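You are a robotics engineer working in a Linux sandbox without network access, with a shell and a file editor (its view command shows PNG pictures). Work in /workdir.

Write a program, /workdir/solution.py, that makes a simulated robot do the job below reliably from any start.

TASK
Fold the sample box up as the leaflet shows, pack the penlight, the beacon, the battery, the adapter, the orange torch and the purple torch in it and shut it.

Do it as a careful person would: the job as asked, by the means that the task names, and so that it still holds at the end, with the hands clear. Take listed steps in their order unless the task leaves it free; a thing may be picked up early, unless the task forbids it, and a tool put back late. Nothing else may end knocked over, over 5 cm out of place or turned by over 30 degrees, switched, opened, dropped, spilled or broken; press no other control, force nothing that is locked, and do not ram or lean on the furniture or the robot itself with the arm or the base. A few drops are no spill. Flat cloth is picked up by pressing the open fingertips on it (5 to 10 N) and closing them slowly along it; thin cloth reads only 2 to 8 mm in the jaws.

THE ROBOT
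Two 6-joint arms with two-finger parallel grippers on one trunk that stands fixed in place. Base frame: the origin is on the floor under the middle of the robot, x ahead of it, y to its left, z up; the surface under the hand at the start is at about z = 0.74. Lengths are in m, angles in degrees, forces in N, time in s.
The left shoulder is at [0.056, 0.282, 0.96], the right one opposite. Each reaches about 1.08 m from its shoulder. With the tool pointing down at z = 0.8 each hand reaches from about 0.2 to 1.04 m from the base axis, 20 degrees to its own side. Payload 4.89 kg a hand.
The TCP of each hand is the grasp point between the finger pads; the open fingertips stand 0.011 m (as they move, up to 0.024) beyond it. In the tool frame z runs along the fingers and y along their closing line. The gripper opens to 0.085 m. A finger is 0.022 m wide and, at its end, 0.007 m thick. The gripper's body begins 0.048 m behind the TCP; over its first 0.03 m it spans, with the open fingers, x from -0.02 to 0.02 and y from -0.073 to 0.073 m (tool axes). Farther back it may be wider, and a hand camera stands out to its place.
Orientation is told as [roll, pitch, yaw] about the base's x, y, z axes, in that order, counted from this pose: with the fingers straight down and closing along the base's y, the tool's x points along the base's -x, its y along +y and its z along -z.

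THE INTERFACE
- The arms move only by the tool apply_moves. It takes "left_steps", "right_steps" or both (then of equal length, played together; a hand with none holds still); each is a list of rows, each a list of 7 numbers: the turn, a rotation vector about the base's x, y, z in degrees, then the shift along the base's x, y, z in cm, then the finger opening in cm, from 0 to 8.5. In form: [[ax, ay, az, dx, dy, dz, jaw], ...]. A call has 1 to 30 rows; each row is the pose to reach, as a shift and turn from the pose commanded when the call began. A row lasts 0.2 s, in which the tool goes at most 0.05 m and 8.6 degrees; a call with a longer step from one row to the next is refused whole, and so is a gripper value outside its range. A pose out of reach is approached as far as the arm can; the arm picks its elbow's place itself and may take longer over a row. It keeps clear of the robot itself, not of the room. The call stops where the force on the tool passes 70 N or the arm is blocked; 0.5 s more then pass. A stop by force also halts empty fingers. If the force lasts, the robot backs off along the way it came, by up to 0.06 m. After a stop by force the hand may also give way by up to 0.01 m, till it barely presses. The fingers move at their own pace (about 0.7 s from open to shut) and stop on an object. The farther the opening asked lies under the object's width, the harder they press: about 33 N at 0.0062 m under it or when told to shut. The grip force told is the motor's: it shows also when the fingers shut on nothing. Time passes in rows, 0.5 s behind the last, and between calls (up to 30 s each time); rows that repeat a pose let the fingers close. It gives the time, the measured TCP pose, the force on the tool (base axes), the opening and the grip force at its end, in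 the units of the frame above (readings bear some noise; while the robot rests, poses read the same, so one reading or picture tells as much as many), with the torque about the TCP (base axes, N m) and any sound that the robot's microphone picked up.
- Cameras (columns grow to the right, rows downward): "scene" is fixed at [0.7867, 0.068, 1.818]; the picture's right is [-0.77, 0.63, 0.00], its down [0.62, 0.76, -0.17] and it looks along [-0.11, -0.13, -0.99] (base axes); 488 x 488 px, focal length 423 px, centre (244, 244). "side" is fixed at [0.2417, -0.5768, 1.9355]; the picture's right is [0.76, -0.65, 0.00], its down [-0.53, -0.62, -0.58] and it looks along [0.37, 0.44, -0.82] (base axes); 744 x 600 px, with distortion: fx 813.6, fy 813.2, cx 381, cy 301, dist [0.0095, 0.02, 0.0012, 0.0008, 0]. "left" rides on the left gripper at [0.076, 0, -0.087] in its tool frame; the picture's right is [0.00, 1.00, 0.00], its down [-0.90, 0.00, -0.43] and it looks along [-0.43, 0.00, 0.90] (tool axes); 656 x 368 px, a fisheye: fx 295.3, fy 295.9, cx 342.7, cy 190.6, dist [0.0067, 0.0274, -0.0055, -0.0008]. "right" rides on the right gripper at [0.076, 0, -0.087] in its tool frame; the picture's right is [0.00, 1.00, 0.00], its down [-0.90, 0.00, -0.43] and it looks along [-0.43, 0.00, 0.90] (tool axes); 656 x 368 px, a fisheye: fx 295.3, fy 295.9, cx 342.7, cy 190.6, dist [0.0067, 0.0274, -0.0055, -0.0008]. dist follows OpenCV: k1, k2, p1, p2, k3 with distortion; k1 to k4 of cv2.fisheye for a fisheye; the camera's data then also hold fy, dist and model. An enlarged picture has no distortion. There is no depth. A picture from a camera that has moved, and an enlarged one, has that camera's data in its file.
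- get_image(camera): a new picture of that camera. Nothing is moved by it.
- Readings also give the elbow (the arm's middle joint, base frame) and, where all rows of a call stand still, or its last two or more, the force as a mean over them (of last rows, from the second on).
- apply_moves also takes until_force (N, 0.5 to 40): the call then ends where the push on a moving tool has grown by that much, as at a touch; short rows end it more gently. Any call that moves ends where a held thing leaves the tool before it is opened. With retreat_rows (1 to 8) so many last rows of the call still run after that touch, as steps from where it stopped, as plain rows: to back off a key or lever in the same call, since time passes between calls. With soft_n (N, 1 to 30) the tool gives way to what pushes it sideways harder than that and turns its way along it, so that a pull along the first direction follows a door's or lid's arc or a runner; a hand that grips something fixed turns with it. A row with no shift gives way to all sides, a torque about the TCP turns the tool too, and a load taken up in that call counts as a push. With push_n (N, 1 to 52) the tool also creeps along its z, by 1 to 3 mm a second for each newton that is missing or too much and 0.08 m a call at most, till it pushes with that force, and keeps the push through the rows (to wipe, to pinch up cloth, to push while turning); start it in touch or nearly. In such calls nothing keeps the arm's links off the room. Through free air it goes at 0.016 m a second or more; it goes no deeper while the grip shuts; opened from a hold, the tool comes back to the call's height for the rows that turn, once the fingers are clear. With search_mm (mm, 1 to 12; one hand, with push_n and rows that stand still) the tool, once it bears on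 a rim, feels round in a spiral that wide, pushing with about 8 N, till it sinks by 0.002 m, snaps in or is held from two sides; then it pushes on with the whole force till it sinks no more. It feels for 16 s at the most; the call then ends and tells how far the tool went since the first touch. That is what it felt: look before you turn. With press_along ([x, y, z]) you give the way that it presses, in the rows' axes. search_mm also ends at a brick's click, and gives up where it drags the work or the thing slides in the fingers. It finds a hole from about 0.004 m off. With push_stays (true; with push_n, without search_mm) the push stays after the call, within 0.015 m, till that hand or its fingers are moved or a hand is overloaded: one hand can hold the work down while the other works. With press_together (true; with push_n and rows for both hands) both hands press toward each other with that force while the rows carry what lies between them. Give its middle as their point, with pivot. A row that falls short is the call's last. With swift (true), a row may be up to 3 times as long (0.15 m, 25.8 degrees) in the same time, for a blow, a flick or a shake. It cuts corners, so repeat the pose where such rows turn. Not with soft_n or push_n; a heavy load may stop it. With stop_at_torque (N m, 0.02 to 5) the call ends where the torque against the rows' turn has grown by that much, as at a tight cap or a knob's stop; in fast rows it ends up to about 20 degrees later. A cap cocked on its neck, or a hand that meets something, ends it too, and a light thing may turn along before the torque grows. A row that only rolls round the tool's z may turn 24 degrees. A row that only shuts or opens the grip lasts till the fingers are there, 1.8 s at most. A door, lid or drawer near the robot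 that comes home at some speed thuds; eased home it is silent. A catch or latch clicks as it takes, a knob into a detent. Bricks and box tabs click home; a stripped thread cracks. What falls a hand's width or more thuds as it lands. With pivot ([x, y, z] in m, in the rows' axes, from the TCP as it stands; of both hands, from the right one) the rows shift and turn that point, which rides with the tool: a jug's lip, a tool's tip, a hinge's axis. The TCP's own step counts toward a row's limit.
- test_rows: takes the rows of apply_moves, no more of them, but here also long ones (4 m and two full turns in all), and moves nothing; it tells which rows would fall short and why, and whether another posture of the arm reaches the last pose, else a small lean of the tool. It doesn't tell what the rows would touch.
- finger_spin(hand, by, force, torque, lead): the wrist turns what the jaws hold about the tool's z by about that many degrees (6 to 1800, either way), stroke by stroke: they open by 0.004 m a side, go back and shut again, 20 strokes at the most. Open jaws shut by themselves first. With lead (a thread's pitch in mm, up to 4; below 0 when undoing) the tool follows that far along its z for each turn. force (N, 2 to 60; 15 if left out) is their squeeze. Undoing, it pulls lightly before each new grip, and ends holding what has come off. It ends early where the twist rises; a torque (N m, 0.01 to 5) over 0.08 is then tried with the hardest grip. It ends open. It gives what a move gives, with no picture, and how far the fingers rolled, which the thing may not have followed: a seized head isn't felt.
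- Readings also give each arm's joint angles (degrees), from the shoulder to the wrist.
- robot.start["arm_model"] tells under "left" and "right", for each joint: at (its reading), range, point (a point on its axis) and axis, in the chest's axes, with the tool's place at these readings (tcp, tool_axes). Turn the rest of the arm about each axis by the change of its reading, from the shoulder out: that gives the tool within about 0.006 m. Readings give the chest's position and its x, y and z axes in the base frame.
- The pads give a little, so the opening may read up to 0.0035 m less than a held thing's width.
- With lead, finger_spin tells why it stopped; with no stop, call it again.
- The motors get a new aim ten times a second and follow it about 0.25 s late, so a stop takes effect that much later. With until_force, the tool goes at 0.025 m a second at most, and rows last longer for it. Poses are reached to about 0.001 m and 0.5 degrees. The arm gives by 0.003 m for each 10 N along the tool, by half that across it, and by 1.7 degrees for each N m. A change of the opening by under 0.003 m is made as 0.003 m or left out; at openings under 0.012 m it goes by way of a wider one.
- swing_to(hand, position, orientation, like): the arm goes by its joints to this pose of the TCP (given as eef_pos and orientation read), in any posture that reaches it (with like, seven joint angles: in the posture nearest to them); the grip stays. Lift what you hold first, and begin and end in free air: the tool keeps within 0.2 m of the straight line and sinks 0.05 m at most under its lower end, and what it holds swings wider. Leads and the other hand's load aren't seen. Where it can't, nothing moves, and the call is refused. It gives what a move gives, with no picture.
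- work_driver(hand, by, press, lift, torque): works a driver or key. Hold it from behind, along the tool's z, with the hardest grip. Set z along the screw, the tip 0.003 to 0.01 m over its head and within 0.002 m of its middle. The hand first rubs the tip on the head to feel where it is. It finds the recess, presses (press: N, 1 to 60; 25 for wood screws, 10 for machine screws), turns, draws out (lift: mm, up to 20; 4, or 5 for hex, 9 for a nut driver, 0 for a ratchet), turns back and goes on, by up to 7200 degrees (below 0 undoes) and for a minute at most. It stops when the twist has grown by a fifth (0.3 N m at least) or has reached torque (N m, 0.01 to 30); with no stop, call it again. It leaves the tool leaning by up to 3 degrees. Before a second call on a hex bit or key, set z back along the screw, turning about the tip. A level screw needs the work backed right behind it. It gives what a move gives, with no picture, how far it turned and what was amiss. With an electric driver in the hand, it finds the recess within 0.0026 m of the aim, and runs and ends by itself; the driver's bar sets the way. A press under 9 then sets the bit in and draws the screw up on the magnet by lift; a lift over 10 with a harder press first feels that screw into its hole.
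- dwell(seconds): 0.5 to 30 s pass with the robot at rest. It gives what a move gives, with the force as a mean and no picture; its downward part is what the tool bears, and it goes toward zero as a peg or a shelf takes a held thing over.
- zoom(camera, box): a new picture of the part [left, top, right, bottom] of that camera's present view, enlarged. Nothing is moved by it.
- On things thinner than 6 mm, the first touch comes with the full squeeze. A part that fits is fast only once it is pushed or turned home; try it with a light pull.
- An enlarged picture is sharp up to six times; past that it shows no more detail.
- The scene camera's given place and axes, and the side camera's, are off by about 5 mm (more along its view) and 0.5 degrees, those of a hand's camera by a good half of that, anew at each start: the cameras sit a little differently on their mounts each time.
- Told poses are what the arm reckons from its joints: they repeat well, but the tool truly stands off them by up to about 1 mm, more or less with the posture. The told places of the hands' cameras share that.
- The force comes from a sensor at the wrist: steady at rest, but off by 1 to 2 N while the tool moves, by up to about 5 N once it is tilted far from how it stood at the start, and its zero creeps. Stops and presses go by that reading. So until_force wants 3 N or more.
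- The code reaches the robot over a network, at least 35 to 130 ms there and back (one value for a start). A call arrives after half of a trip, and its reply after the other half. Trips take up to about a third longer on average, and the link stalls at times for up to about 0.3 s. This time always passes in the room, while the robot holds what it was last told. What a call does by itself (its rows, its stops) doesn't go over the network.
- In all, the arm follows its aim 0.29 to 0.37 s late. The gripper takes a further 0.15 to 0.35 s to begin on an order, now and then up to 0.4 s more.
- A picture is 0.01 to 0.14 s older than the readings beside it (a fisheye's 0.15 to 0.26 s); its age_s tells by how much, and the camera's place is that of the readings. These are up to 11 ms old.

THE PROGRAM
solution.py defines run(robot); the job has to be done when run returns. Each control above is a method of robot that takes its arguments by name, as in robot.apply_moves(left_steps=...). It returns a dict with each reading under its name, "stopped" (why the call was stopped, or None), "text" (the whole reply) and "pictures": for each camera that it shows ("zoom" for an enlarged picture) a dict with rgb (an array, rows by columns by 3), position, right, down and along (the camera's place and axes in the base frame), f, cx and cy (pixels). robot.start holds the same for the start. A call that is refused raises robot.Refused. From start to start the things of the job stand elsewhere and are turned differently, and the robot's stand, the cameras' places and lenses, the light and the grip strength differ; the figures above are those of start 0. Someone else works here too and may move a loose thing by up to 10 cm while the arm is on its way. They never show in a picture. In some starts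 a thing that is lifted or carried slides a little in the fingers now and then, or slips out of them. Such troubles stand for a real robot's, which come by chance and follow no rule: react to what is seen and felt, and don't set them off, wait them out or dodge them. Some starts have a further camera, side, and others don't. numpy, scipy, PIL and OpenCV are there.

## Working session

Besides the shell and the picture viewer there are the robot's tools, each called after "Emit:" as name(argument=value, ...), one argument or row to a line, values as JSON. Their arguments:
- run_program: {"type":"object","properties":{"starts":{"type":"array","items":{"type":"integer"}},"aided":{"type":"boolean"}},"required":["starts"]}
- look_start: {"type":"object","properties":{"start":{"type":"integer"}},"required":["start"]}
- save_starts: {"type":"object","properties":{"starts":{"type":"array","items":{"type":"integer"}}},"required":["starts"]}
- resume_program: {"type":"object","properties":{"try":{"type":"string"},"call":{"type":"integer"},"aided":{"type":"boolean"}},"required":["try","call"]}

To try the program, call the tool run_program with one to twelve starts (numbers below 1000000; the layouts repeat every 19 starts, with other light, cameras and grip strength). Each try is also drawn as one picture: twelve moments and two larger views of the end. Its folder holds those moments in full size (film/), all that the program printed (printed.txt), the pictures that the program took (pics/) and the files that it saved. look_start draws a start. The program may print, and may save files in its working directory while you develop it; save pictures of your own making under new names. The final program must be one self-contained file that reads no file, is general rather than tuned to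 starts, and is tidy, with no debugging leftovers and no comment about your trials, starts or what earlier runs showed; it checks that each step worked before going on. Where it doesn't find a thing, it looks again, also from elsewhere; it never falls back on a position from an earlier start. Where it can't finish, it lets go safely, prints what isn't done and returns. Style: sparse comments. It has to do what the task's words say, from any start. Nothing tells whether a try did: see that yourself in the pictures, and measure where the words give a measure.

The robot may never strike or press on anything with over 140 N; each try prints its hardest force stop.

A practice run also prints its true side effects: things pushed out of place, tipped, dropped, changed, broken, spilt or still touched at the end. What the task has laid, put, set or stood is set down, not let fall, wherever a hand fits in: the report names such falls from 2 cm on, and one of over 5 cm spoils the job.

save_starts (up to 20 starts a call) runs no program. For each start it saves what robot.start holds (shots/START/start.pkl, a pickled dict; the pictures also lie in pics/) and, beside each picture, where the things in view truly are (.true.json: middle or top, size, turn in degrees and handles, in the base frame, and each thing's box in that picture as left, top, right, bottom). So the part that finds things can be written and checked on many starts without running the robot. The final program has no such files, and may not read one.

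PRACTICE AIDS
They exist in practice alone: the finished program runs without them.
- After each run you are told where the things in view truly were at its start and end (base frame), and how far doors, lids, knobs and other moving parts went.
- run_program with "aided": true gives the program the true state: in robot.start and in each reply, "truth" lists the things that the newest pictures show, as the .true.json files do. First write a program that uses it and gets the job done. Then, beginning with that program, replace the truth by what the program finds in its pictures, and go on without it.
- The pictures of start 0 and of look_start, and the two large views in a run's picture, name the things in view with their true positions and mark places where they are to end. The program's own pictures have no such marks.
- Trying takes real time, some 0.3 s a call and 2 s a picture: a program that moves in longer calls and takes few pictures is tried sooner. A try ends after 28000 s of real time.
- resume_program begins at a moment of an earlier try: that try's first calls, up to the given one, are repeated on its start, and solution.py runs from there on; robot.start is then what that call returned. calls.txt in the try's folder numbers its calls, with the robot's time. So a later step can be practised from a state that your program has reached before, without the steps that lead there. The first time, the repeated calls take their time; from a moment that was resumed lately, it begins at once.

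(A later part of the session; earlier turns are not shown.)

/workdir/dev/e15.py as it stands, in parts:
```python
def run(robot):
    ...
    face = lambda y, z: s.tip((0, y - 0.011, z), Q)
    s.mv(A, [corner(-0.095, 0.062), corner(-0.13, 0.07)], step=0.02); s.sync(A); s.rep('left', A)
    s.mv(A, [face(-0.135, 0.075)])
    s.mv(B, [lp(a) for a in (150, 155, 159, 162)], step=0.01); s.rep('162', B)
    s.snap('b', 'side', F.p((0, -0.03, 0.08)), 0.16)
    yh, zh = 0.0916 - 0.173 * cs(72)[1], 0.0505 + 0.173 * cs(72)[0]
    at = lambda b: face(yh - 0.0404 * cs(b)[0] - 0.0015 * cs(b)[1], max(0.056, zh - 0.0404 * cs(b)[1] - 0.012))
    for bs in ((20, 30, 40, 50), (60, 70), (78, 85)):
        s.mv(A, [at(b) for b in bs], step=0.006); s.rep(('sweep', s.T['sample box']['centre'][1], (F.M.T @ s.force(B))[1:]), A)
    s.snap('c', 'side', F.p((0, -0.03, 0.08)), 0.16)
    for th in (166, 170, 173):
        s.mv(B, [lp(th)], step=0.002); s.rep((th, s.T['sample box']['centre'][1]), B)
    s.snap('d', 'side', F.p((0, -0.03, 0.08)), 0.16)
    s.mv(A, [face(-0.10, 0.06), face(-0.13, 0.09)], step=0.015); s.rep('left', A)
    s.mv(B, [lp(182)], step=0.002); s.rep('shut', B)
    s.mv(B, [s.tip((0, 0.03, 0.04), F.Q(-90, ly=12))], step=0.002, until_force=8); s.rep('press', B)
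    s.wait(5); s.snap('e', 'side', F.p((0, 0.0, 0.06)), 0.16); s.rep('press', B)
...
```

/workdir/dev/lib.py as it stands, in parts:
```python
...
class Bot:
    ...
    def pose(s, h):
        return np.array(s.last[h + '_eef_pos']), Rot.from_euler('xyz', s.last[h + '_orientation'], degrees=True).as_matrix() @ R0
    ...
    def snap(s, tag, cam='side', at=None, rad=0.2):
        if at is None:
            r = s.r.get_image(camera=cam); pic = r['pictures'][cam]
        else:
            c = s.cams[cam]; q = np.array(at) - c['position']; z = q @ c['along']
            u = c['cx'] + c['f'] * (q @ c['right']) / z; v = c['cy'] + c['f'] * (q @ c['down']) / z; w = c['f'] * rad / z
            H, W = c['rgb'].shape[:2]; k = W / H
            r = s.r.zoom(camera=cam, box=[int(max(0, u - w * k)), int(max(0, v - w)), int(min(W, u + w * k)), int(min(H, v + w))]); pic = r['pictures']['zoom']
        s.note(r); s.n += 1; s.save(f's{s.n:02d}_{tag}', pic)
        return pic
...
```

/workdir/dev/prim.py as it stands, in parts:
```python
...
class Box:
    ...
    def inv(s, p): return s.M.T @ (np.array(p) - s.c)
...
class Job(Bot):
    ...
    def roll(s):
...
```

View /workdir/tmp/b.png

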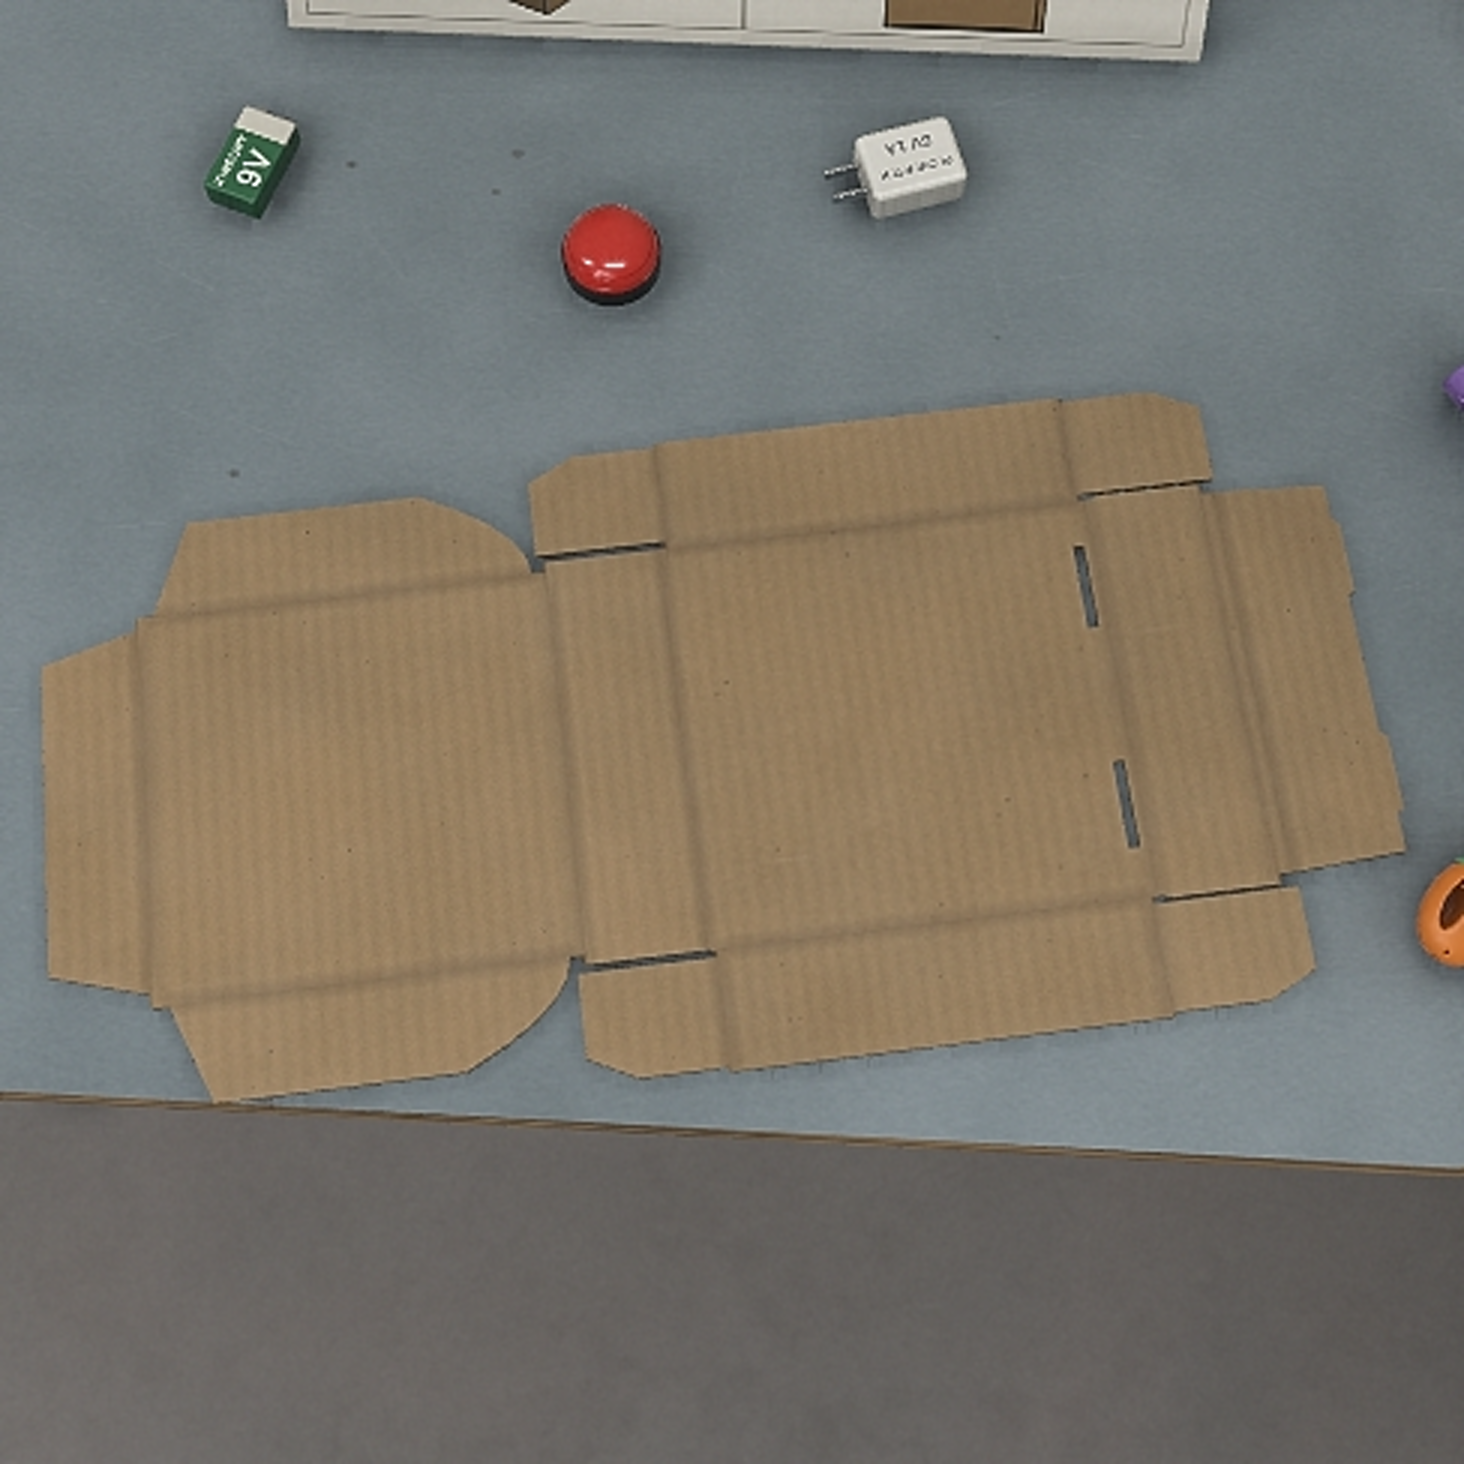

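```bash
cd /workdir; python3 - <<'E'
import json,glob
for n in (5,7,12):
    S=set()
    for f in glob.glob(f'shots/{n}/pics/*.true.json'):
        t=json.load(open(f)); t=t if isinstance(t,list) else t.get('things',t)
        S|={x['name'].replace('sample box ','') for x in t}
    print(n,S)
E
cat > dev/tr.py <<'E'
import json, glob, pickle, numpy as np
def truth(n):
    T = {}
    for f in sorted(glob.glob(f'/workdir/shots/{n}/pics/*.true.json')):
        t = json.load(open(f)); t = t if isinstance(t, list) else t.get('things', t)
        for x in t:
            k = x['name'].replace('sample box ', '')
            if k == 'torch':
                k = 'torch' if 'torch' not in T or T['torch']['centre'] == x['centre'] else 'torch2'
            T[k] = x
    c = np.array(T['sample box']['centre']); yaw = T['sample box']['yaw']
    ys = {'lid flap': .334, 'lid': .227, 'back wall': .116, 'sample box': 0, 'front wall': -.116, 'inner wall': -.17}
    ks = sorted((k for k in ys if k in T), key=ys.get)
    if ys[ks[-1]] - ys[ks[0]] > .15:
        d = np.array(T[ks[-1]]['centre']) - np.array(T[ks[0]]['centre']); yaw = np.degrees(np.arctan2(d[1], d[0])) - 90
    T['pose'] = (c[0], c[1], yaw)
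    return T
def start(n): return pickle.load(open(f'/workdir/shots/{n}/start.pkl', 'rb'))
E
python3 - <<'E'
import sys; sys.path.insert(0,'dev')
from tr import *
import cv2
img=np.full((800,1300,3),255,np.uint8)
P=lambda x,y:(int(560+y*1200),int(400-x*1200))
out=np.array([(.08,-.1925),(.083,-.1465),(.134,-.1465),(.1355,.143),(.082,.143),(.122,.195),(.122,.292),(.076,.3136),(.065,.354)])
out=np.vstack([out,out[::-1]*[-1,1]])
cv2.polylines(img,[np.array([P(*p) for p in out])],True,(0,0,0),2)
col={'penlight':(255,0,0),'beacon':(0,0,255),'battery':(0,150,0),'adapter':(120,120,120),'torch':(0,140,255),'torch2':(200,0,200)}
for n in range(19):
    T=truth(n); x,y,a=T['pose']; s=start(n)
    c,sn=np.cos(np.radians(a)),np.sin(np.radians(a)); m=1 if c>0 else -1
    print(n,f"{x:.3f} {y:.3f} {a:.1f}",T['sample box']['foot_top_z'],np.round(s['left_eef_pos'],2),np.round(s['right_eef_pos'],2),'side' in s['pictures'],[k for k in col if k not in T])
    for k in col:
        if k not in T: continue
        t=T[k]; d=np.array(t['centre'][:2])-(x,y); b=np.radians(t['yaw']-a)
        q=np.array([d[0]*c+d[1]*sn,-d[0]*sn+d[1]*c]); L,W=t['size'][0]/2,(t['size'][2] if 'torch' in k else t['size'][1])/2
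        u=np.array([np.cos(b),np.sin(b)]); v=np.array([-u[1],u[0]])
        pts=[(q+i*L*u+j*W*v)*[m,1] for i,j in((1,1),(1,-1),(-1,-1),(-1,1))]
        cv2.polylines(img,[np.array([P(*p) for p in pts])],True,col[k],1); cv2.putText(img,str(n),P(q[0]*m,q[1]-.005),0,.4,col[k],1)
cv2.imwrite('tmp/lay.png',img)
E
```

```text
5 {'torch', 'left front ear', 'right front ear', 'inside', 'left lid wing', 'battery', 'beacon', 'wall top', 'adapter', 'right side', 'penlight', 'sample box', 'left side', 'front wall', 'inner wall'}
7 {'torch', 'lid', 'right back ear', 'inside', 'left lid wing', 'battery', 'beacon', 'back wall', 'adapter', 'lid flap', 'penlight', 'sample box', 'right lid wing', 'inner wall', 'left back ear'}
12 {'torch', 'lid', 'right front ear', 'inside', 'battery', 'beacon', 'lid flap', 'adapter', 'wall top', 'right side', 'penlight', 'sample box', 'right lid wing', 'front wall', 'inner wall'}
0 0.800 -0.042 6.6 [0.74, 0.743] [0.58 0.27 1.03] [ 0.64 -0.3   1.03] True []
1 0.620 -0.182 -4.8 [0.74, 0.743] [0.6  0.14 0.98] [ 0.61 -0.44  1.  ] True []
2 0.577 -0.089 -20.9 [0.74, 0.743] [0.57 0.28 1.02] [ 0.54 -0.26  1.04] True []
3 0.706 -0.067 9.9 [0.74, 0.743] [0.67 0.25 1.07] [ 0.63 -0.25  1.02] True []
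4 0.643 -0.090 13.3 [0.74, 0.743] [0.67 0.21 1.05] [ 0.51 -0.22  1.02] True []
5 0.764 -0.169 -19.4 [0.74, 0.743] [0.64 0.2  1.07] [ 0.64 -0.34  1.04] True []
6 0.719 -0.106 23.7 [0.74, 0.743] [0.53 0.19 1.04] [ 0.61 -0.37  1.07] True []
7 0.685 -0.038 20.3 [0.74, 0.743] [0.54 0.14 0.98] [ 0.68 -0.39  1.  ] True []
8 0.585 -0.109 -9.1 [0.74, 0.743] [0.66 0.21 0.99] [ 0.65 -0.42  1.  ] True []
9 0.694 0.009 -6.8 [0.74, 0.743] [0.66 0.28 1.07] [ 0.58 -0.12  1.08] True []
10 0.750 -0.064 -10.7 [0.74, 0.743] [0.67 0.35 1.06] [ 0.65 -0.22  0.98] True []
11 0.610 -0.162 -1.2 [0.74, 0.743] [0.55 0.1  1.02] [ 0.54 -0.32  0.99] True []
12 0.833 0.017 -185.7 [0.74, 0.743] [0.69 0.2  0.97] [ 0.71 -0.33  0.99] True []
13 0.696 0.012 -17.6 [0.74, 0.743] [0.63 0.35 1.07] [ 0.68 -0.31  1.07] True []
14 0.635 -0.135 -1.0 [0.74, 0.743] [0.65 0.24 1.02] [ 0.65 -0.28  1.05] True []
15 0.743 -0.067 18.1 [0.74, 0.743] [0.63 0.27 1.02] [ 0.67 -0.37  1.06] True []
16 0.669 -0.096 21.0 [0.74, 0.743] [0.55 0.13 1.07] [ 0.58 -0.36  1.06] True []
17 0.717 -0.151 15.5 [0.74, 0.743] [0.55 0.09 1.06] [ 0.56 -0.45  1.06] True []
18 0.740 -0.105 26.6 [0.74, 0.743] [0.54 0.13 1.01] [ 0.56 -0.26  1.07] True []
```

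View /workdir/tmp/lay.png

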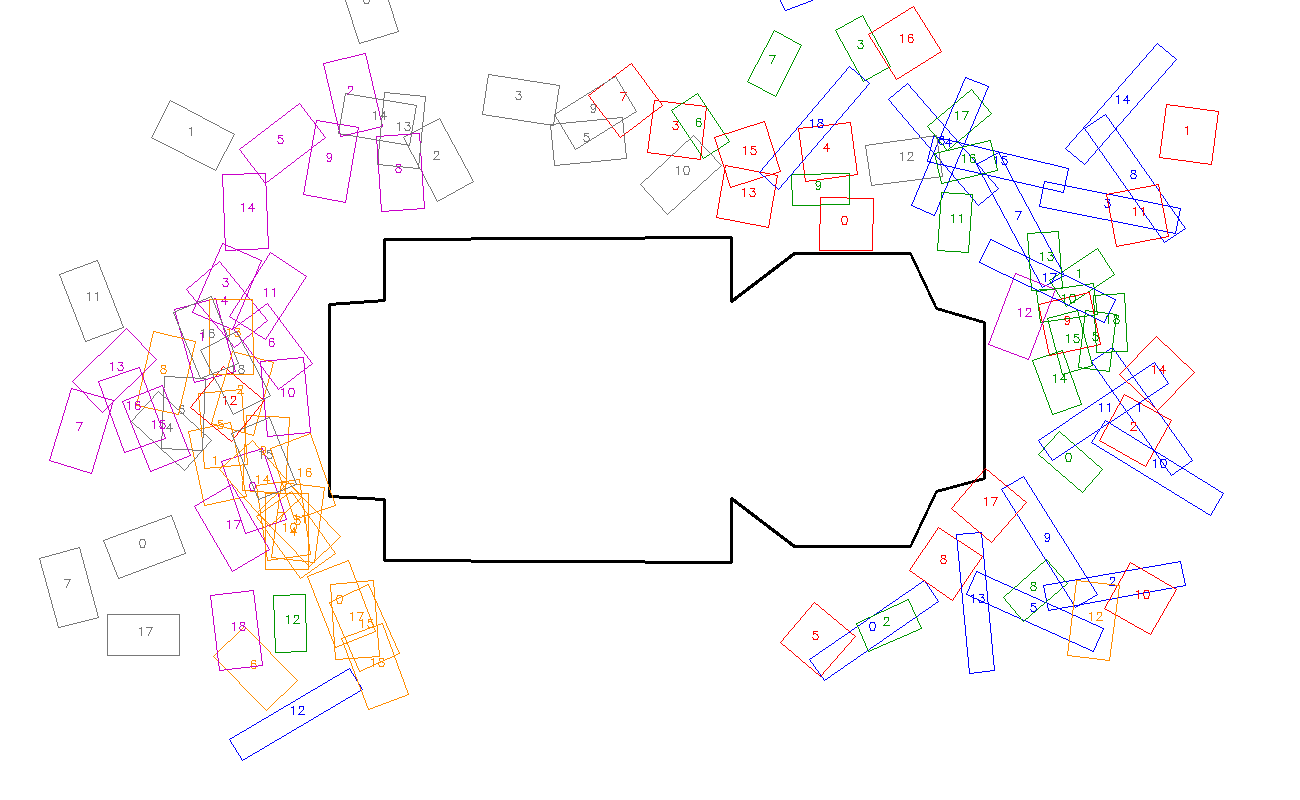

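```bash
cd /workdir
python3 - <<'E'
import sys; sys.path.insert(0,'dev')
from tr import *
import cv2
np.set_printoptions(precision=2,suppress=True,linewidth=200)
def proj(p,P):
    q=(np.atleast_2d(P)-p['position'])@np.array([p['right'],p['down'],p['along']]).T
    r=np.hypot(q[:,0],q[:,1]); t=np.arctan2(r,q[:,2]); k=p['dist']; d=t*(1+k[0]*t**2+k[1]*t**4+k[2]*t**6+k[3]*t**8)/r
    return np.c_[p['cx']+p['f']*d*q[:,0],p['cy']+p['fy']*d*q[:,1]]
S={}
for n in range(19):
    T=truth(n); s=start(n)
    for c in ('left','right'):
        p=s['pictures'][c]; im=cv2.GaussianBlur(p['rgb'].astype(np.float32),(0,0),1)+4
        L=np.log(im); f=np.dstack([L[...,0]-L[...,2],L[...,1]-(L[...,0]+L[...,2])/2,L.mean(2)])
        g=np.array([(x,y,.74) for x in np.arange(.55,.95,.01) for y in np.arange(-.5,.35,.01)]); uv=proj(p,g).round().astype(int)
        ok=(uv[:,0]>40)&(uv[:,0]<616)&(uv[:,1]>=0)&(uv[:,1]<235); v=f[uv[ok,1],uv[ok,0]]
        lo=np.percentile(v[:,0],25); t=np.median(v[abs(v[:,0]-lo)<.06],0); S.setdefault('table',[]).append(t)
        cd=v[abs(v[:,0]-t[0]-.7)<.2]
        if len(cd)>30: S.setdefault('card',[]).append(np.median(cd,0)-t)
        u,w=proj(p,[.3,p['position'][1],0])[0]; 
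        if 0<=w<368: S.setdefault('floor',[]).append(f[int(w),int(u)]-t)
        for k in ('penlight','beacon','battery','adapter','torch','torch2'):
            u,w=proj(p,T[k]['centre'])[0]
            if 60<u<600 and 8<w<225:
                pa=f[int(w)-4:int(w)+5,int(u)-4:int(u)+5].reshape(-1,3)-t; m=np.median(pa,0)
                if 'torch' in k: k='orange' if m[0]>.6 else 'purple'
                S.setdefault(k,[]).append(m)
for k,v in S.items(): v=np.array(v); print(k,len(v),'min',v.min(0),'med',np.median(v,0),'max',v.max(0))
print(s['pictures']['left'].keys(), s.keys())
for j in s['arm_model']['left']['joints'] if 'joints' in s['arm_model']['left'] else [s['arm_model']['left']]: print(j)
E
```

```text
table 38 min [-0.25 -0.01  4.74] med [-0.06  0.03  5.05] max [0.5  0.06 5.24]
card 37 min [ 0.53  0.02 -0.15] med [0.54 0.02 0.02] max [0.54 0.03 0.1 ]
floor 15 min [-0.39 -0.06 -0.17] med [ 0.15 -0.03 -0.09] max [ 0.17 -0.03  0.06]
penlight 12 min [-1.1   0.01 -0.68] med [-1.02  0.02 -0.55] max [-0.97  0.03 -0.31]
battery 6 min [-0.05  0.21 -0.34] med [-0.01  0.25 -0.25] max [ 0.02  0.29 -0.02]
orange 25 min [ 0.77  0.04 -0.42] med [ 1.26  0.05 -0.24] max [ 1.34  0.09 -0.05]
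purple 16 min [-0.16 -0.43 -0.35] med [-0.13 -0.39 -0.1 ] max [-0.1  -0.32  0.04]
adapter 5 min [ 0.14 -0.01  0.24] med [ 0.14 -0.01  0.33] max [ 0.15 -0.01  0.42]
beacon 6 min [ 0.96 -0.54 -0.54] med [ 1.26 -0.5  -0.39] max [ 1.4  -0.39 -0.14]
dict_keys(['position', 'right', 'down', 'along', 'f', 'cx', 'cy', 'fy', 'dist', 'model', 'age_s', 'rgb']) dict_keys(['stopped', 'text', 'time', 'left_eef_pos', 'left_orientation', 'left_contact_force', 'left_ft_torque', 'left_opening', 'left_gripper_force', 'left_joint angles', 'left_elbow', 'right_eef_pos', 'right_orientation', 'right_contact_force', 'right_ft_torque', 'right_opening', 'right_gripper_force', 'right_joint angles', 'right_elbow', 'chest position', 'chest axes', 'pictures', 'arm_model'])
{'at': [17.13, 10.64, 0.0, 98.68, 109.34, 90.01, 17.02], 'range': [[-170.0, 170.0], [-95.0, 112.0], [0.0, 0.0], [2.0, 164.0], [-66.0, 273.0], [-170.0, 170.0], [-175.0, 175.0]], 'point': [[0.06, 0.42, 0.0], [0.0193, 0.2881, 0.0], [0.0193, 0.2881, 0.0], [0.1329, 0.3902, 0.4177], [0.4864, 0.2812, 0.288], [0.449, 0.1598, 0.288], [0.5446, 0.1304, 0.1881]], 'axis': [[0.0, 0.0, -1.0], [0.2946, 0.9556, 0.0], [0.0, 0.0, 0.0], [0.2946, 0.9556, 0.0], [-0.2946, -0.9556, 0.0], [0.9556, -0.2946, 0.0004], [-0.0005, 0.0, 1.0]], 'slides': [False, False, False, False, False, False, False], 'tcp': [0.5447, 0.1304, 0.046], 'tool_axes': [[-1.0, 0.002, -0.0005], [0.002, 1.0, 0.0], [0.0005, 0.0, -1.0]]}
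```

```bash
cd /workdir/dev; cat > a_geo.py <<'E'
"""Fold the sample box as its leaflet shows, pack the six samples and shut it."""
from collections import namedtuple

import cv2
import numpy as np
from scipy.optimize import least_squares
from scipy.spatial.transform import Rotation

HANDS = ('left', 'right')
TABLE = 0.74
CARD = 0.003
UP = np.array([0.0, 0.0, 1.0])
FINGERS_DOWN = np.diag([-1.0, 1.0, -1.0])

# Box frame: origin under the middle of the base, y towards the lid, x away from the robot.
SIDE_X, EAR_Y, WALL_Y, WALL = 0.0865, 0.088, 0.0916, 0.049
LID_Y, LID, WING_X, FLAP = 0.1405, 0.173, 0.082, 0.040
FLAP_Y, FRONT_EDGE, RIM = LID_Y + LID, -0.1925, 0.052


class Failed(Exception):
    pass


def vec(*values):
    return np.array(values, float)


def cos_sin(degrees):
    return np.cos(np.radians(degrees)), np.sin(np.radians(degrees))


def turn(axis, degrees):
    return Rotation.from_rotvec(vec(*axis) * np.radians(degrees)).as_matrix()


def make_panels():
    """name -> (parent, a point of its crease, the way out from the crease, outline), lying flat."""
    def both(*half):
        return list(half) + [(-x, y) for x, y in half[::-1]]

    panels = {
        'base': (None, None, None, both((SIDE_X, -WALL_Y), (SIDE_X, WALL_Y))),
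        'front': ('base', (0, -WALL_Y), (0, -1), both((0.087, -WALL_Y), (0.087, -0.1406))),
        'top': ('front', (0, -0.1406), (0, -1), both((0.083, -0.1406), (0.083, -0.1475))),
        'inner': ('top', (0, -0.1475), (0, -1), both(
            (0.083, -0.1475), (0.080, FRONT_EDGE), (0.065, FRONT_EDGE), (0.064, -0.196),
            (0.030, -0.196), (0.029, FRONT_EDGE))),
        'back': ('base', (0, WALL_Y), (0, 1), both((0.0855, WALL_Y), (0.0855, LID_Y))),
        'lid': ('back', (0, LID_Y), (0, 1), both((WING_X, LID_Y), (WING_X, FLAP_Y))),
        'flap': ('lid', (0, FLAP_Y), (0, 1), both((0.076, FLAP_Y), (0.065, FLAP_Y + FLAP))),
    }
    for s, where in ((-1, 'near '), (1, 'far ')):
        def mirrored(*outline):
            return [(s * x, y) for x, y in outline]

        edge = SIDE_X + WALL
        panels[where + 'side'] = ('base', (s * SIDE_X, 0), (s, 0), mirrored(
            (SIDE_X, -EAR_Y), (edge, -EAR_Y), (edge, EAR_Y), (SIDE_X, EAR_Y)))
        for way, name, end in ((-1, 'front ear', 0.1465), (1, 'back ear', 0.143)):
            panels[where + name] = (where + 'side', (0, way * EAR_Y), (0, way), mirrored(
                (0.0885, way * EAR_Y), (0.134, way * EAR_Y), (0.134, way * (end - 0.02)),
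                (0.124, way * end), (0.0885, way * end)))
        panels[where + 'wing'] = ('lid', (s * WING_X, 0), (s, 0), mirrored(
            (WING_X, 0.1465), (0.0907, 0.148), (0.099, 0.1535), (0.107, 0.1625), (0.114, 0.1745),
            (0.122, 0.1925), (0.122, 0.292), (WING_X, 0.306)))
    return panels


PANELS = make_panels()


def placements(folds):
    """name -> (rotation, shift) that take a panel from its flat place to its folded one."""
    placed = {}
    for name, (parent, crease, out, _) in PANELS.items():
        if parent is None:
            placed[name] = np.eye(3), np.zeros(3)
            continue
        pivot, bend = vec(*crease, CARD / 2), turn((out[1], -out[0], 0), folds.get(name, 0))
        rotation, shift = placed[parent]
        placed[name] = rotation @ bend, shift + rotation @ (pivot - bend @ pivot)
    return placed


def outline_samples():
    """Points round both faces of each panel, with the outline's direction at each."""
    names, points, tangents, faces = [], [], [], []
    for name, (*_, outline) in PANELS.items():
        for z in (0, CARD):
            corners = np.array([(x, y, z) for x, y in outline])
            first = len(points)
            for a, b in zip(corners, np.roll(corners, -1, 0)):
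                count = int(np.linalg.norm(b - a) / 0.004) + 1
                points += [a + (b - a) * k / count for k in range(count)]
                tangents += [(b - a) / np.linalg.norm(b - a)] * count
            names += [name] * (len(points) - first)
            faces.append(slice(first, len(points)))
    return np.array(names), np.array(points), np.array(tangents), faces


OWNER, OUTLINE, TANGENT, FACES = outline_samples()
MEMBERS = {name: np.flatnonzero(OWNER == name) for name in PANELS}


class Box:
    """Where the box lies and how far each crease is folded."""

    def __init__(self, x, y, yaw, folds):
        self.pose, self.folds = vec(x, y, yaw), dict(folds)
        c, s = cos_sin(yaw)
        self.handed = 1 if c > 0 else -1
        self.origin = vec(x, y, TABLE)
        self.axes = np.array([(c * self.handed, s * self.handed, 0), (-s, c, 0), UP]).T

    def world(self, point):
        return self.origin + np.asarray(point, float) @ self.axes.T

    def local(self, point):
        return (np.asarray(point, float) - self.origin) @ self.axes

    def tool(self, yaw=0, lean_y=0, lean_x=0):
        """Fingers down, closing along y at yaw 0, the gripper's body leaning towards +y and +x."""
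        rotation = turn((0, 1, 0), lean_x) @ turn((1, 0, 0), -lean_y) @ turn(UP, yaw)
        return self.axes @ rotation @ FINGERS_DOWN @ np.diag([1, self.handed, 1])

    def folded(self, flat=OUTLINE):
        points = np.empty_like(flat)
        for name, (rotation, shift) in placements(self.folds).items():
            points[MEMBERS[name]] = flat[MEMBERS[name]] @ rotation.T + shift
        return self.world(points)

    def with_folds(self, changes):
        return Box(*self.pose, {**self.folds, **changes})
E
cat > b_vis.py <<'E'


# Colours are log ratios less those of the table: warm is red over blue, green is green over both.
CARD_WARM = 0.54


class Camera:
    """What is learnt of a hand camera: the table's colour in it and how it sits on its mount."""

    def __init__(self):
        self.table, self.mount = None, np.zeros(6)


class View:
    def __init__(self, picture, camera):
        self.data, self.camera = picture, camera
        self.axes = np.array([picture['right'], picture['down'], picture['along']], float)
        self.position = np.array(picture['position'], float)
        log = np.log(cv2.GaussianBlur(picture['rgb'].astype(np.float32), (0, 0), 0.8) + 4)
        red, green, blue = cv2.split(log)
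        self.colour = np.dstack([red - blue, green - (red + blue) / 2, (red + green + blue) / 3])
        self.size = self.colour.shape[:2]
        if camera.table is None:
            camera.table = self.table_colour()
        self.colour -= camera.table
        warm, green, light = cv2.split(self.colour)
        neutral = (abs(green) < 0.09) & (light > -1.0)
        self.card = neutral & (warm > CARD_WARM * 0.6) & (warm < CARD_WARM * 1.5)
        self.table = neutral & (abs(warm) < 0.085)

    def table_colour(self):
        """The bluest colour that covers much of the work area."""
        grid = np.mgrid[0.5:1:0.005, -0.5:0.4:0.005].reshape(2, -1).T
        seen = self.sample(self.colour, self.project(np.c_[grid, np.full(len(grid), TABLE)]))
        seen = seen[seen[:, 2] > np.log(60)]
        counts, edges = np.histogram(seen[:, 0], np.arange(-1, 1, 0.04))
        warm = edges[np.argmax(counts > 0.3 * counts.max())] + 0.03
        return np.median(seen[abs(seen[:, 0] - warm) < 0.07], 0)

    def project(self, points, mount=None):
        mount = self.camera.mount if mount is None else mount
        ray = ((points - self.position) @ self.axes.T - mount[:3]) @ Rotation.from_rotvec(mount[3:]).as_matrix()
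        radius = np.hypot(ray[..., 0], ray[..., 1]) + 1e-9
        angle = np.minimum(np.arctan2(radius, ray[..., 2]), 1.5)
        scale = angle * np.polyval([*self.data['dist'][::-1], 1], angle ** 2) / radius
        return np.stack([self.data['cx'] + self.data['f'] * scale * ray[..., 0],
                         self.data['cy'] + self.data['fy'] * scale * ray[..., 1]], -1)

    @staticmethod
    def sample(image, pixels):
        """The image's values at these pixels, 0 outside it."""
        flat = pixels.reshape(-1, 2).astype(np.float32)
        padded = np.resize(flat, (len(flat) // 1000 + 1, 1000, 2))
        values = cv2.remap(image.astype(np.float32), padded, None, cv2.INTER_LINEAR)
        return values.reshape(-1, *image.shape[2:])[:len(flat)].reshape(*pixels.shape[:-1], *image.shape[2:])

    def plan(self, image, corner, shape, cell, height):
        """The image as seen from straight above on a level plane; rows run along x."""
        cells = np.moveaxis(np.indices(shape), 0, -1) * cell + corner
        return self.sample(image, self.project(np.dstack([cells, np.full(shape, TABLE + height)])))

    def silhouette(self, box, zoom=1):
        pixels = (self.project(box.folded()) + 0.5) * zoom - 0.5
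        fixed = np.round(pixels * 8).astype(np.int32)
        mask = np.zeros(np.multiply(self.size, zoom), np.uint8)
        for under, over in zip(FACES[::2], FACES[1::2]):
            a, b = fixed[under], fixed[over]
            for shape in (a, b, *np.stack([a, b, np.roll(b, -1, 0), np.roll(a, -1, 0)], 1)):
                cv2.fillPoly(mask, [shape], 1, shift=3)
        return mask

    def edges(self, box, reach):
        """Pair the box's silhouette with the card's edge against the table, up to reach pixels off."""
        pixels = self.project(box.folded())
        along = self.project(box.folded(OUTLINE + TANGENT * 0.001)) - pixels
        normal = along[:, ::-1] * (1, -1) / (np.linalg.norm(along, axis=1, keepdims=True) + 1e-9)
        mask = self.silhouette(box, 3)

        def covered(offset):
            return self.sample(mask, (pixels + normal * offset + 0.5) * 3 - 0.5) > 0.5

        normal *= np.where(covered(0.7), -1, 1)[:, None]
        index = np.flatnonzero(~covered(0.7) & ~covered(5) & covered(-0.7) & covered(-5))
        steps = np.arange(-reach - 4, reach + 4.1, 0.5)
        probes = pixels[index, None] + normal[index, None] * steps[:, None]
        card, table = self.sample(self.card, probes), self.sample(self.table, probes)
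        warm = self.sample(self.colour[..., 0], probes) - CARD_WARM / 2
        here, after = warm[:, 8:-8], warm[:, 9:-7]
        crossing = (here > 0) & (after <= 0) & (card[:, :-16] > 0.5) & (table[:, 16:] > 0.5)
        offsets = np.where(crossing, steps[8:-8] + 0.5 * here / np.maximum(here - after, 1e-6), np.inf)
        offset = offsets[np.arange(len(index)), np.argmin(abs(offsets), 1)]
        found = np.isfinite(offset)
        contradicted = ~found & ((table[:, 0] > 0.5) | (card[:, -1] > 0.5))
        kept = index[found]
        return kept, normal[kept], pixels[kept] + normal[kept] * offset[found, None], contradicted.sum()


def search_box(views, folds):
    """The place and turn at which the box's footprint best covers the card in these views."""
    cell, corner, shape, half = 0.004, vec(0.0, -0.9), (350, 450), 80
    evidence = sum(view.plan(view.card * 1.0 - view.table, corner, shape, cell, 0.01) for view in views)
    evidence = np.clip(evidence, -1, 1).astype(np.float32)
    best = (-np.inf, None)
    for yaw in range(-180, 180, 3):
        points = Box(0, 0, yaw, folds).folded()[:, :2]
        middle = (points.min(0) + points.max(0)) / 2
        inside = np.zeros((2 * half + 1, 2 * half + 1), np.uint8)
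        for face in FACES:
            cv2.fillPoly(inside, [np.round((points[face] - middle)[:, ::-1] / cell + half).astype(np.int32)], 1)
        pattern = 2.0 * inside - cv2.dilate(inside, np.ones((11, 11)))
        scores = cv2.matchTemplate(evidence, pattern.astype(np.float32), cv2.TM_CCORR)
        at = np.unravel_index(scores.argmax(), scores.shape)
        if scores[at] > best[0]:
            best = scores[at], Box(*(corner + (np.add(at, half)) * cell - middle), yaw, folds)
    return best[1]


def fit_box(views, box, loose=(), calibrate=False, reaches=(16, 8, 4, 2.5)):
    """Refine the box's pose, its loose creases and, if asked, the cameras' mounts; None if it won't fit."""
    cameras = list(dict.fromkeys(view.camera for view in views)) if calibrate else []
    prior = np.r_[box.pose, [box.folds.get(name, 0) for name in loose], np.zeros(6 * len(cameras))]
    spread = np.r_[0.03, 0.03, 8, [10] * len(loose), ([0.003] * 3 + [0.005] * 3) * len(cameras)]

    def unpack(state):
        values = prior + state * spread
        mounts = dict(zip(cameras, values[3 + len(loose):].reshape(-1, 6)))
        return Box(*values[:3], {**box.folds, **dict(zip(loose, values[3:]))}), mounts

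    def misfit(state):
        guess, mounts = unpack(state)
        points = guess.folded()
        return np.concatenate([state] + [
            0.5 * ((view.project(points[index], mounts.get(view.camera)) - edge) * normal).sum(1)
            for view, (index, normal, edge, _) in zip(views, pairs)])

    state, fitted = np.zeros(len(prior)), box
    for reach in reaches:
        pairs = [view.edges(fitted, reach) for view in views]
        result = least_squares(misfit, state, loss='soft_l1', f_scale=0.5, max_nfev=12)
        state = result.x
        fitted, mounts = unpack(state)
        for camera, mount in mounts.items():
            camera.mount = mount
    matched, contradicted = sum(len(p[0]) for p in pairs), sum(p[3] for p in pairs)
    error = np.sqrt(np.diag(np.linalg.pinv(result.jac.T @ result.jac)))[:3] * spread[:3]
    fit_box.info = (matched, contradicted, error * (1e3, 1e3, 1), np.sqrt(np.mean(result.fun[len(state):] ** 2)) * 2, pairs)
    sure = matched > 2 * contradicted and max(error[:2]) < 0.001 and error[2] < 0.6
    return fitted if sure else None
E
cat > t1.py <<'E'
import sys, time; sys.path.insert(0,'/workdir/dev')
from tr import *
exec(open('/workdir/dev/a_geo.py').read()+open('/workdir/dev/b_vis.py').read())
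np.set_printoptions(precision=1,suppress=True,linewidth=200)
res={}
for n in range(19):
    T=truth(n); s=start(n); t0=time.time()
    views=[View(s['pictures'][h],Camera()) for h in HANDS]
    b0=search_box(views,{}); t1=time.time()
    b=fit_box(views,b0,calibrate=True)
    e=lambda b:(b.pose-T['pose']+(0,0,180))%(10,10,360)-(0,0,180) if b else None
    f=lambda b:np.r_[(b.pose[:2]-T['pose'][:2])*1e3,(b.pose[2]-T['pose'][2]+180)%360-180] if b else None
    print(n,f(b0),f(b),*fit_box.info[:3],round(fit_box.info[3],2),[np.r_[v.camera.mount[:3]*1e3,np.degrees(v.camera.mount[3:])] for v in views][0],round(t1-t0,1),round(time.time()-t1,1))
    if b:
      for v,(idx,nor,edge,_) in zip(views,fit_box.info[4]):
        P=b.folded(); px=v.project(P[idx]); r=((edge-px)*nor).sum(1)
        o=np.cross(b.axes@np.eye(3)[:,2],TANGENT[idx]@b.axes.T); sc=((v.project(P[idx]+o*.001)-px)*nor).sum(1)
        for i,rr,k in zip(idx,r,sc):
            if abs(k)>.55: res.setdefault((OWNER[i],tuple(np.round(TANGENT[i,:2],2))),[]).append((rr/abs(k),*OUTLINE[i,:2]*1e3))
for k,v in res.items():
    if len(v)>30: print(k[0],np.mean(v,0)[1:],len(v),'%.2f'%np.median(np.array(v)[:,0]),end=' | ')
E
python3 t1.py
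```

```text
0 [-5.3 -4.4 -0.6] None 923 6 [2.8 4.7 0.2] 0.4 [-2.1  0.3  5.4 -0.1  0.1 -0. ] 0.3 0.2
1 [-10.7  -0.4  -1.2] None 860 3 [3.2 4.4 0.2] 0.5 [-1.9 -1.   3.3 -0.1 -0.3 -0. ] 0.3 0.3
2 [-5.1  0.5 -0.1] None 959 5 [3.1 3.7 0.2] 0.46 [-1.5 -1.1 -0.9  0.  -0.2  0. ] 0.2 0.3
3 [-3.  -2.9 -0.9] None 1136 1 [2.9 2.3 0.2] 0.45 [-0.1  0.6 -1.  -0.1  0.2 -0. ] 0.2 0.2
4 [ 0.6 -1.8  1.7] None 882 2 [3.1 2.7 0.2] 0.45 [-0.7  0.8 -2.8  0.1  0.2  0. ] 0.2 0.2
5 [ 0.1 -1.2  1.4] None 968 5 [5.2 8.  0.2] 0.41 [-3.4 -3.1  2.7 -0.1  0.   0.1] 0.2 0.2
6 [-6.8 -4.5  0.3] None 830 7 [4.  2.6 0.2] 0.37 [-0.5  0.5  2.9 -0.1  0.4 -0. ] 0.2 0.2
7 [-4.9 -2.5  0.7] None 623 20 [3.4 3.1 0.3] 0.37 [-1.1  0.4 -2.1 -0.3  0.3 -0.1] 0.2 0.2
8 [-4.  -0.9  0.1] None 682 3 [2.9 2.6 0.3] 0.45 [-0.7  0.2 -0.9 -0.1 -0.1 -0.3] 0.2 0.2
9 [-0.7 -3.4  0.8] None 1179 4 [3.3 8.3 0.3] 0.45 [-3.5  0.1  1.3 -0.3  0.1 -0.4] 0.3 0.3
10 [-5.3 -1.1 -1.3] None 1100 1 [3.6 8.5 0.2] 0.46 [-3.5 -0.1  3.9 -0.3  0.2 -0. ] 0.2 0.2
11 [-2.   3.3  1.2] None 1133 4 [3.  7.  0.3] 0.52 [-2.8  0.8 -3.1 -0.3  0.   0. ] 0.2 0.2
12 [-6.3 -2.6 -0.3] None 981 2 [4.  2.4 0.3] 0.45 [ 0.  -3.4  9.8 -0.4  0.1 -0. ] 0.2 0.2
13 [-3.9 -2.2 -0.4] None 1075 3 [4.5 2.9 0.5] 0.41 [-0.8 -0.3 -1.5 -0.3 -0.4 -0.3] 0.2 0.2
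14 [1.  0.2 1. ] None 1167 2 [3.3 8.6 0.3] 0.49 [-3.5 -0.2 10.1  0.  -0.4  0. ] 0.2 0.3
15 [-3.1 -3.2 -0.1] None 1038 3 [4.  3.  0.3] 0.41 [-1.   4.4  0.1 -0.1  0.  -0.2] 0.2 0.2
16 [-0.9 -0.5  0. ] None 651 19 [3.2 3.9 0.2] 0.42 [-1.4 -0.4  0.9 -0.1  0.3  0. ] 0.2 0.2
17 [-5.4 -4.8 -0.5] None 977 2 [3.5 2.5 0.2] 0.41 [-0.4  0.6  3.1 -0.   0.   0. ] 0.2 0.2
18 [-3.9  0.7  0.4] None 781 9 [4.1 3.9 0.5] 0.38 [ 1.4  0.2  3.1 -0.   0.2 -0.2] 0.3 0.2
```

```bash
cd /workdir/dev; python3 - <<'E'
s=open('b_vis.py').read()
a=s.index("    def misfit(state):")
s=s[:a]+'''    def misfit(state):
        guess, mounts = unpack(state)
        points = guess.folded()
        return np.concatenate([((view.project(points[index], mounts.get(view.camera)) - edge) * normal).sum(1)
                               for view, (index, normal, edge, _) in zip(views, pairs)])

    state, fitted, unit = np.zeros(len(prior)), box, np.eye(len(prior))
    for reach in reaches:
        pairs = [view.edges(fitted, reach) for view in views]
        slopes = np.array([misfit(state + step * 0.01) - misfit(state - step * 0.01) for step in unit]).T * 50
        for _ in range(4):
            residual = misfit(state)
            weights = 0.25 / (1 + (residual * 4 / reach) ** 2)
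            knowledge = slopes.T * weights @ slopes + unit
            state = state - np.linalg.solve(knowledge, slopes.T * weights @ residual + state)
        fitted, mounts = unpack(state)
        for camera, mount in mounts.items():
            camera.mount = mount
    matched, contradicted = sum(len(pair[0]) for pair in pairs), sum(pair[3] for pair in pairs)
    own = 3 + len(loose)
    error = np.sqrt(np.diag(np.linalg.inv(knowledge[:own, :own])))[:3] * spread[:3]
    fit_box.info = (matched, contradicted, error * (1e3, 1e3, 1), np.sqrt(np.mean(residual ** 2)), pairs) #DBG
    sure = matched > 2 * contradicted and max(error[:2]) < 0.001 and error[2] < 0.6
    return fitted if sure else None
'''
open('b_vis.py','w').write(s)
E
sed -i '/least_squares/d' a_geo.py; python3 t1.py
```

```text
0 [-5.3 -4.4 -0.6] [ 2.6 -0.2  0.2] 925 6 [0.2 0.2 0.1] 0.42 [-1.9 -0.2  4.1 -0.   0.1 -0. ] 0.2 0.1
1 [-10.7  -0.4  -1.2] [-5.6  0.  -0.2] 861 3 [0.2 0.2 0.1] 0.52 [-2.1 -1.9  2.  -0.  -0.2  0. ] 0.2 0.1
2 [-5.1  0.5 -0.1] [-2.  -2.3 -0. ] 968 3 [0.2 0.2 0.1] 0.47 [-1.5 -1.8 -1.4  0.1 -0.2  0. ] 0.2 0.1
3 [-3.  -2.9 -0.9] [ 0.2 -1.7 -0. ] 1134 1 [0.2 0.2 0.1] 0.46 [-0.   0.7 -0.7 -0.1  0.1 -0. ] 0.2 0.1
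4 [ 0.6 -1.8  1.7] [-0.1 -0.2 -0.1] 884 3 [0.2 0.2 0.1] 0.47 [-1.   0.2 -2.4  0.1  0.1  0. ] 0.2 0.1
5 [ 0.1 -1.2  1.4] [ 0.3 -0.6  0. ] 971 5 [0.2 0.2 0.1] 0.43 [-2.9 -2.8  2.5 -0.   0.   0.1] 0.2 0.1
6 [-6.8 -4.5  0.3] [-1.7 -1.4  0. ] 829 6 [0.2 0.2 0.1] 0.42 [-0.5  1.2  3.4 -0.1  0.4 -0.1] 0.2 0.1
7 [-4.9 -2.5  0.7] [ 2.4  0.4 -0. ] 634 23 [0.2 0.3 0.1] 0.44 [-0.3  0.7 -2.2 -0.2  0.2 -0.1] 0.2 0.1
8 [-4.  -0.9  0.1] [-2.   0.1  0.1] 680 4 [0.2 0.2 0.1] 0.47 [-0.5  0.3 -0.9 -0.1 -0.2 -0.2] 0.2 0.1
9 [-0.7 -3.4  0.8] [ 0.1 -3.5 -0. ] 1185 3 [0.2 0.2 0.1] 0.47 [-2.9 -0.1  1.1 -0.2 -0.  -0.3] 0.2 0.1
10 [-5.3 -1.1 -1.3] [-2.  -2.4  0.3] 1091 2 [0.1 0.2 0.1] 0.47 [-3.2 -0.6  3.1 -0.2  0.2 -0.1] 0.2 0.1
11 [-2.   3.3  1.2] [-2.2 -0.9  0.1] 1137 4 [0.1 0.2 0. ] 0.54 [-2.4  0.4 -3.1 -0.2 -0.  -0. ] 0.2 0.1
12 [-6.3 -2.6 -0.3] [-4.6  1.  -0.1] 984 2 [0.2 0.2 0.1] 0.49 [-0.7 -3.7  6.2 -0.1  0.3 -0. ] 0.3 0.1
13 [-3.9 -2.2 -0.4] [ 3.5 -0.9  0.1] 1070 4 [0.2 0.2 0.1] 0.42 [-1.1 -0.2 -2.7 -0.2 -0.3 -0.3] 0.2 0.1
14 [1.  0.2 1. ] [-2.7 -0.1 -0.2] 1160 3 [0.1 0.2 0.1] 0.49 [-4.1 -1.6  7.5  0.1 -0.2  0.1] 0.2 0.1
15 [-3.1 -3.2 -0.1] [ 2.  -1.8  0.1] 1044 3 [0.2 0.2 0.1] 0.41 [-0.8  2.9 -0.2 -0.2  0.  -0.2] 0.2 0.1
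16 [-0.9 -0.5  0. ] [0.8 0.1 0.1] 656 13 [0.2 0.3 0.1] 0.44 [-0.8 -1.   0.9  0.   0.1  0. ] 0.2 0.1
17 [-5.4 -4.8 -0.5] [-0.9 -1.5  0.2] 989 2 [0.2 0.2 0.1] 0.43 [-0.6  0.4  2.8 -0.   0.1  0. ] 0.2 0.1
18 [-3.9  0.7  0.4] [-0.8  1.4  0.1] 787 8 [0.2 0.2 0.1] 0.41 [ 0.9  1.5  3.7 -0.1  0.3 -0.3] 0.2 0.1
lid [ 19.  313.5] 67 0.53 | lid [-82.  308.3] 52 0.02 | flap [  4.  353.5] 1108 0.15 | flap [-70.2 334.5] 304 0.34 | near side [-135.5   -0.2] 2439 -0.25 | near back ear [-134.   104.8] 403 -0.69 | near back ear [-130.   131.1] 245 -0.11 | near back ear [-111.3  143. ] 133 0.70 | near wing [-101.9  156.8] 124 -0.88 | near wing [-109.6  167. ] 146 -0.73 | near wing [-117.1  181.4] 184 0.15 | near wing [-122.   235.2] 893 0.41 | near wing [-103.1  298.6] 276 -0.32 | far wing [103.8 298.4] 349 -0.46 | inner [   3.3 -194.1] 1241 0.33 | inner [ -20.9 -196. ] 48 -2.23 | inner [ -81.5 -170.4] 399 0.74 | near front ear [-134.  -106.7] 339 -0.41 | near front ear [-130.  -134.6] 151 -0.44 | near front ear [-107.9 -146.5] 271 -0.14 | far front ear [ 108.1 -146.5] 210 0.17 | flap [ 70.6 333.3] 152 0.65 | far back ear [112.8 143. ] 82 0.44 | far back ear [129.8 131.5] 87 -0.56 | far wing [102.2 157.1] 59 -1.51 | far wing [122.  240.3] 156 0.52 | inner [  81.5 -169.6] 112 0.67 | far side [135.5  -5.4] 338 -0.31 | far front ear [ 129.7 -135.1] 64 -0.34 | far front ear [ 134.  -106.8] 55 -0.46 | far wing [109.5 166.8] 60 -1.06 | far wing [117.1 181.5] 69 0.07 | far back ear [134.  104.1] 49 -0.81 | 
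```

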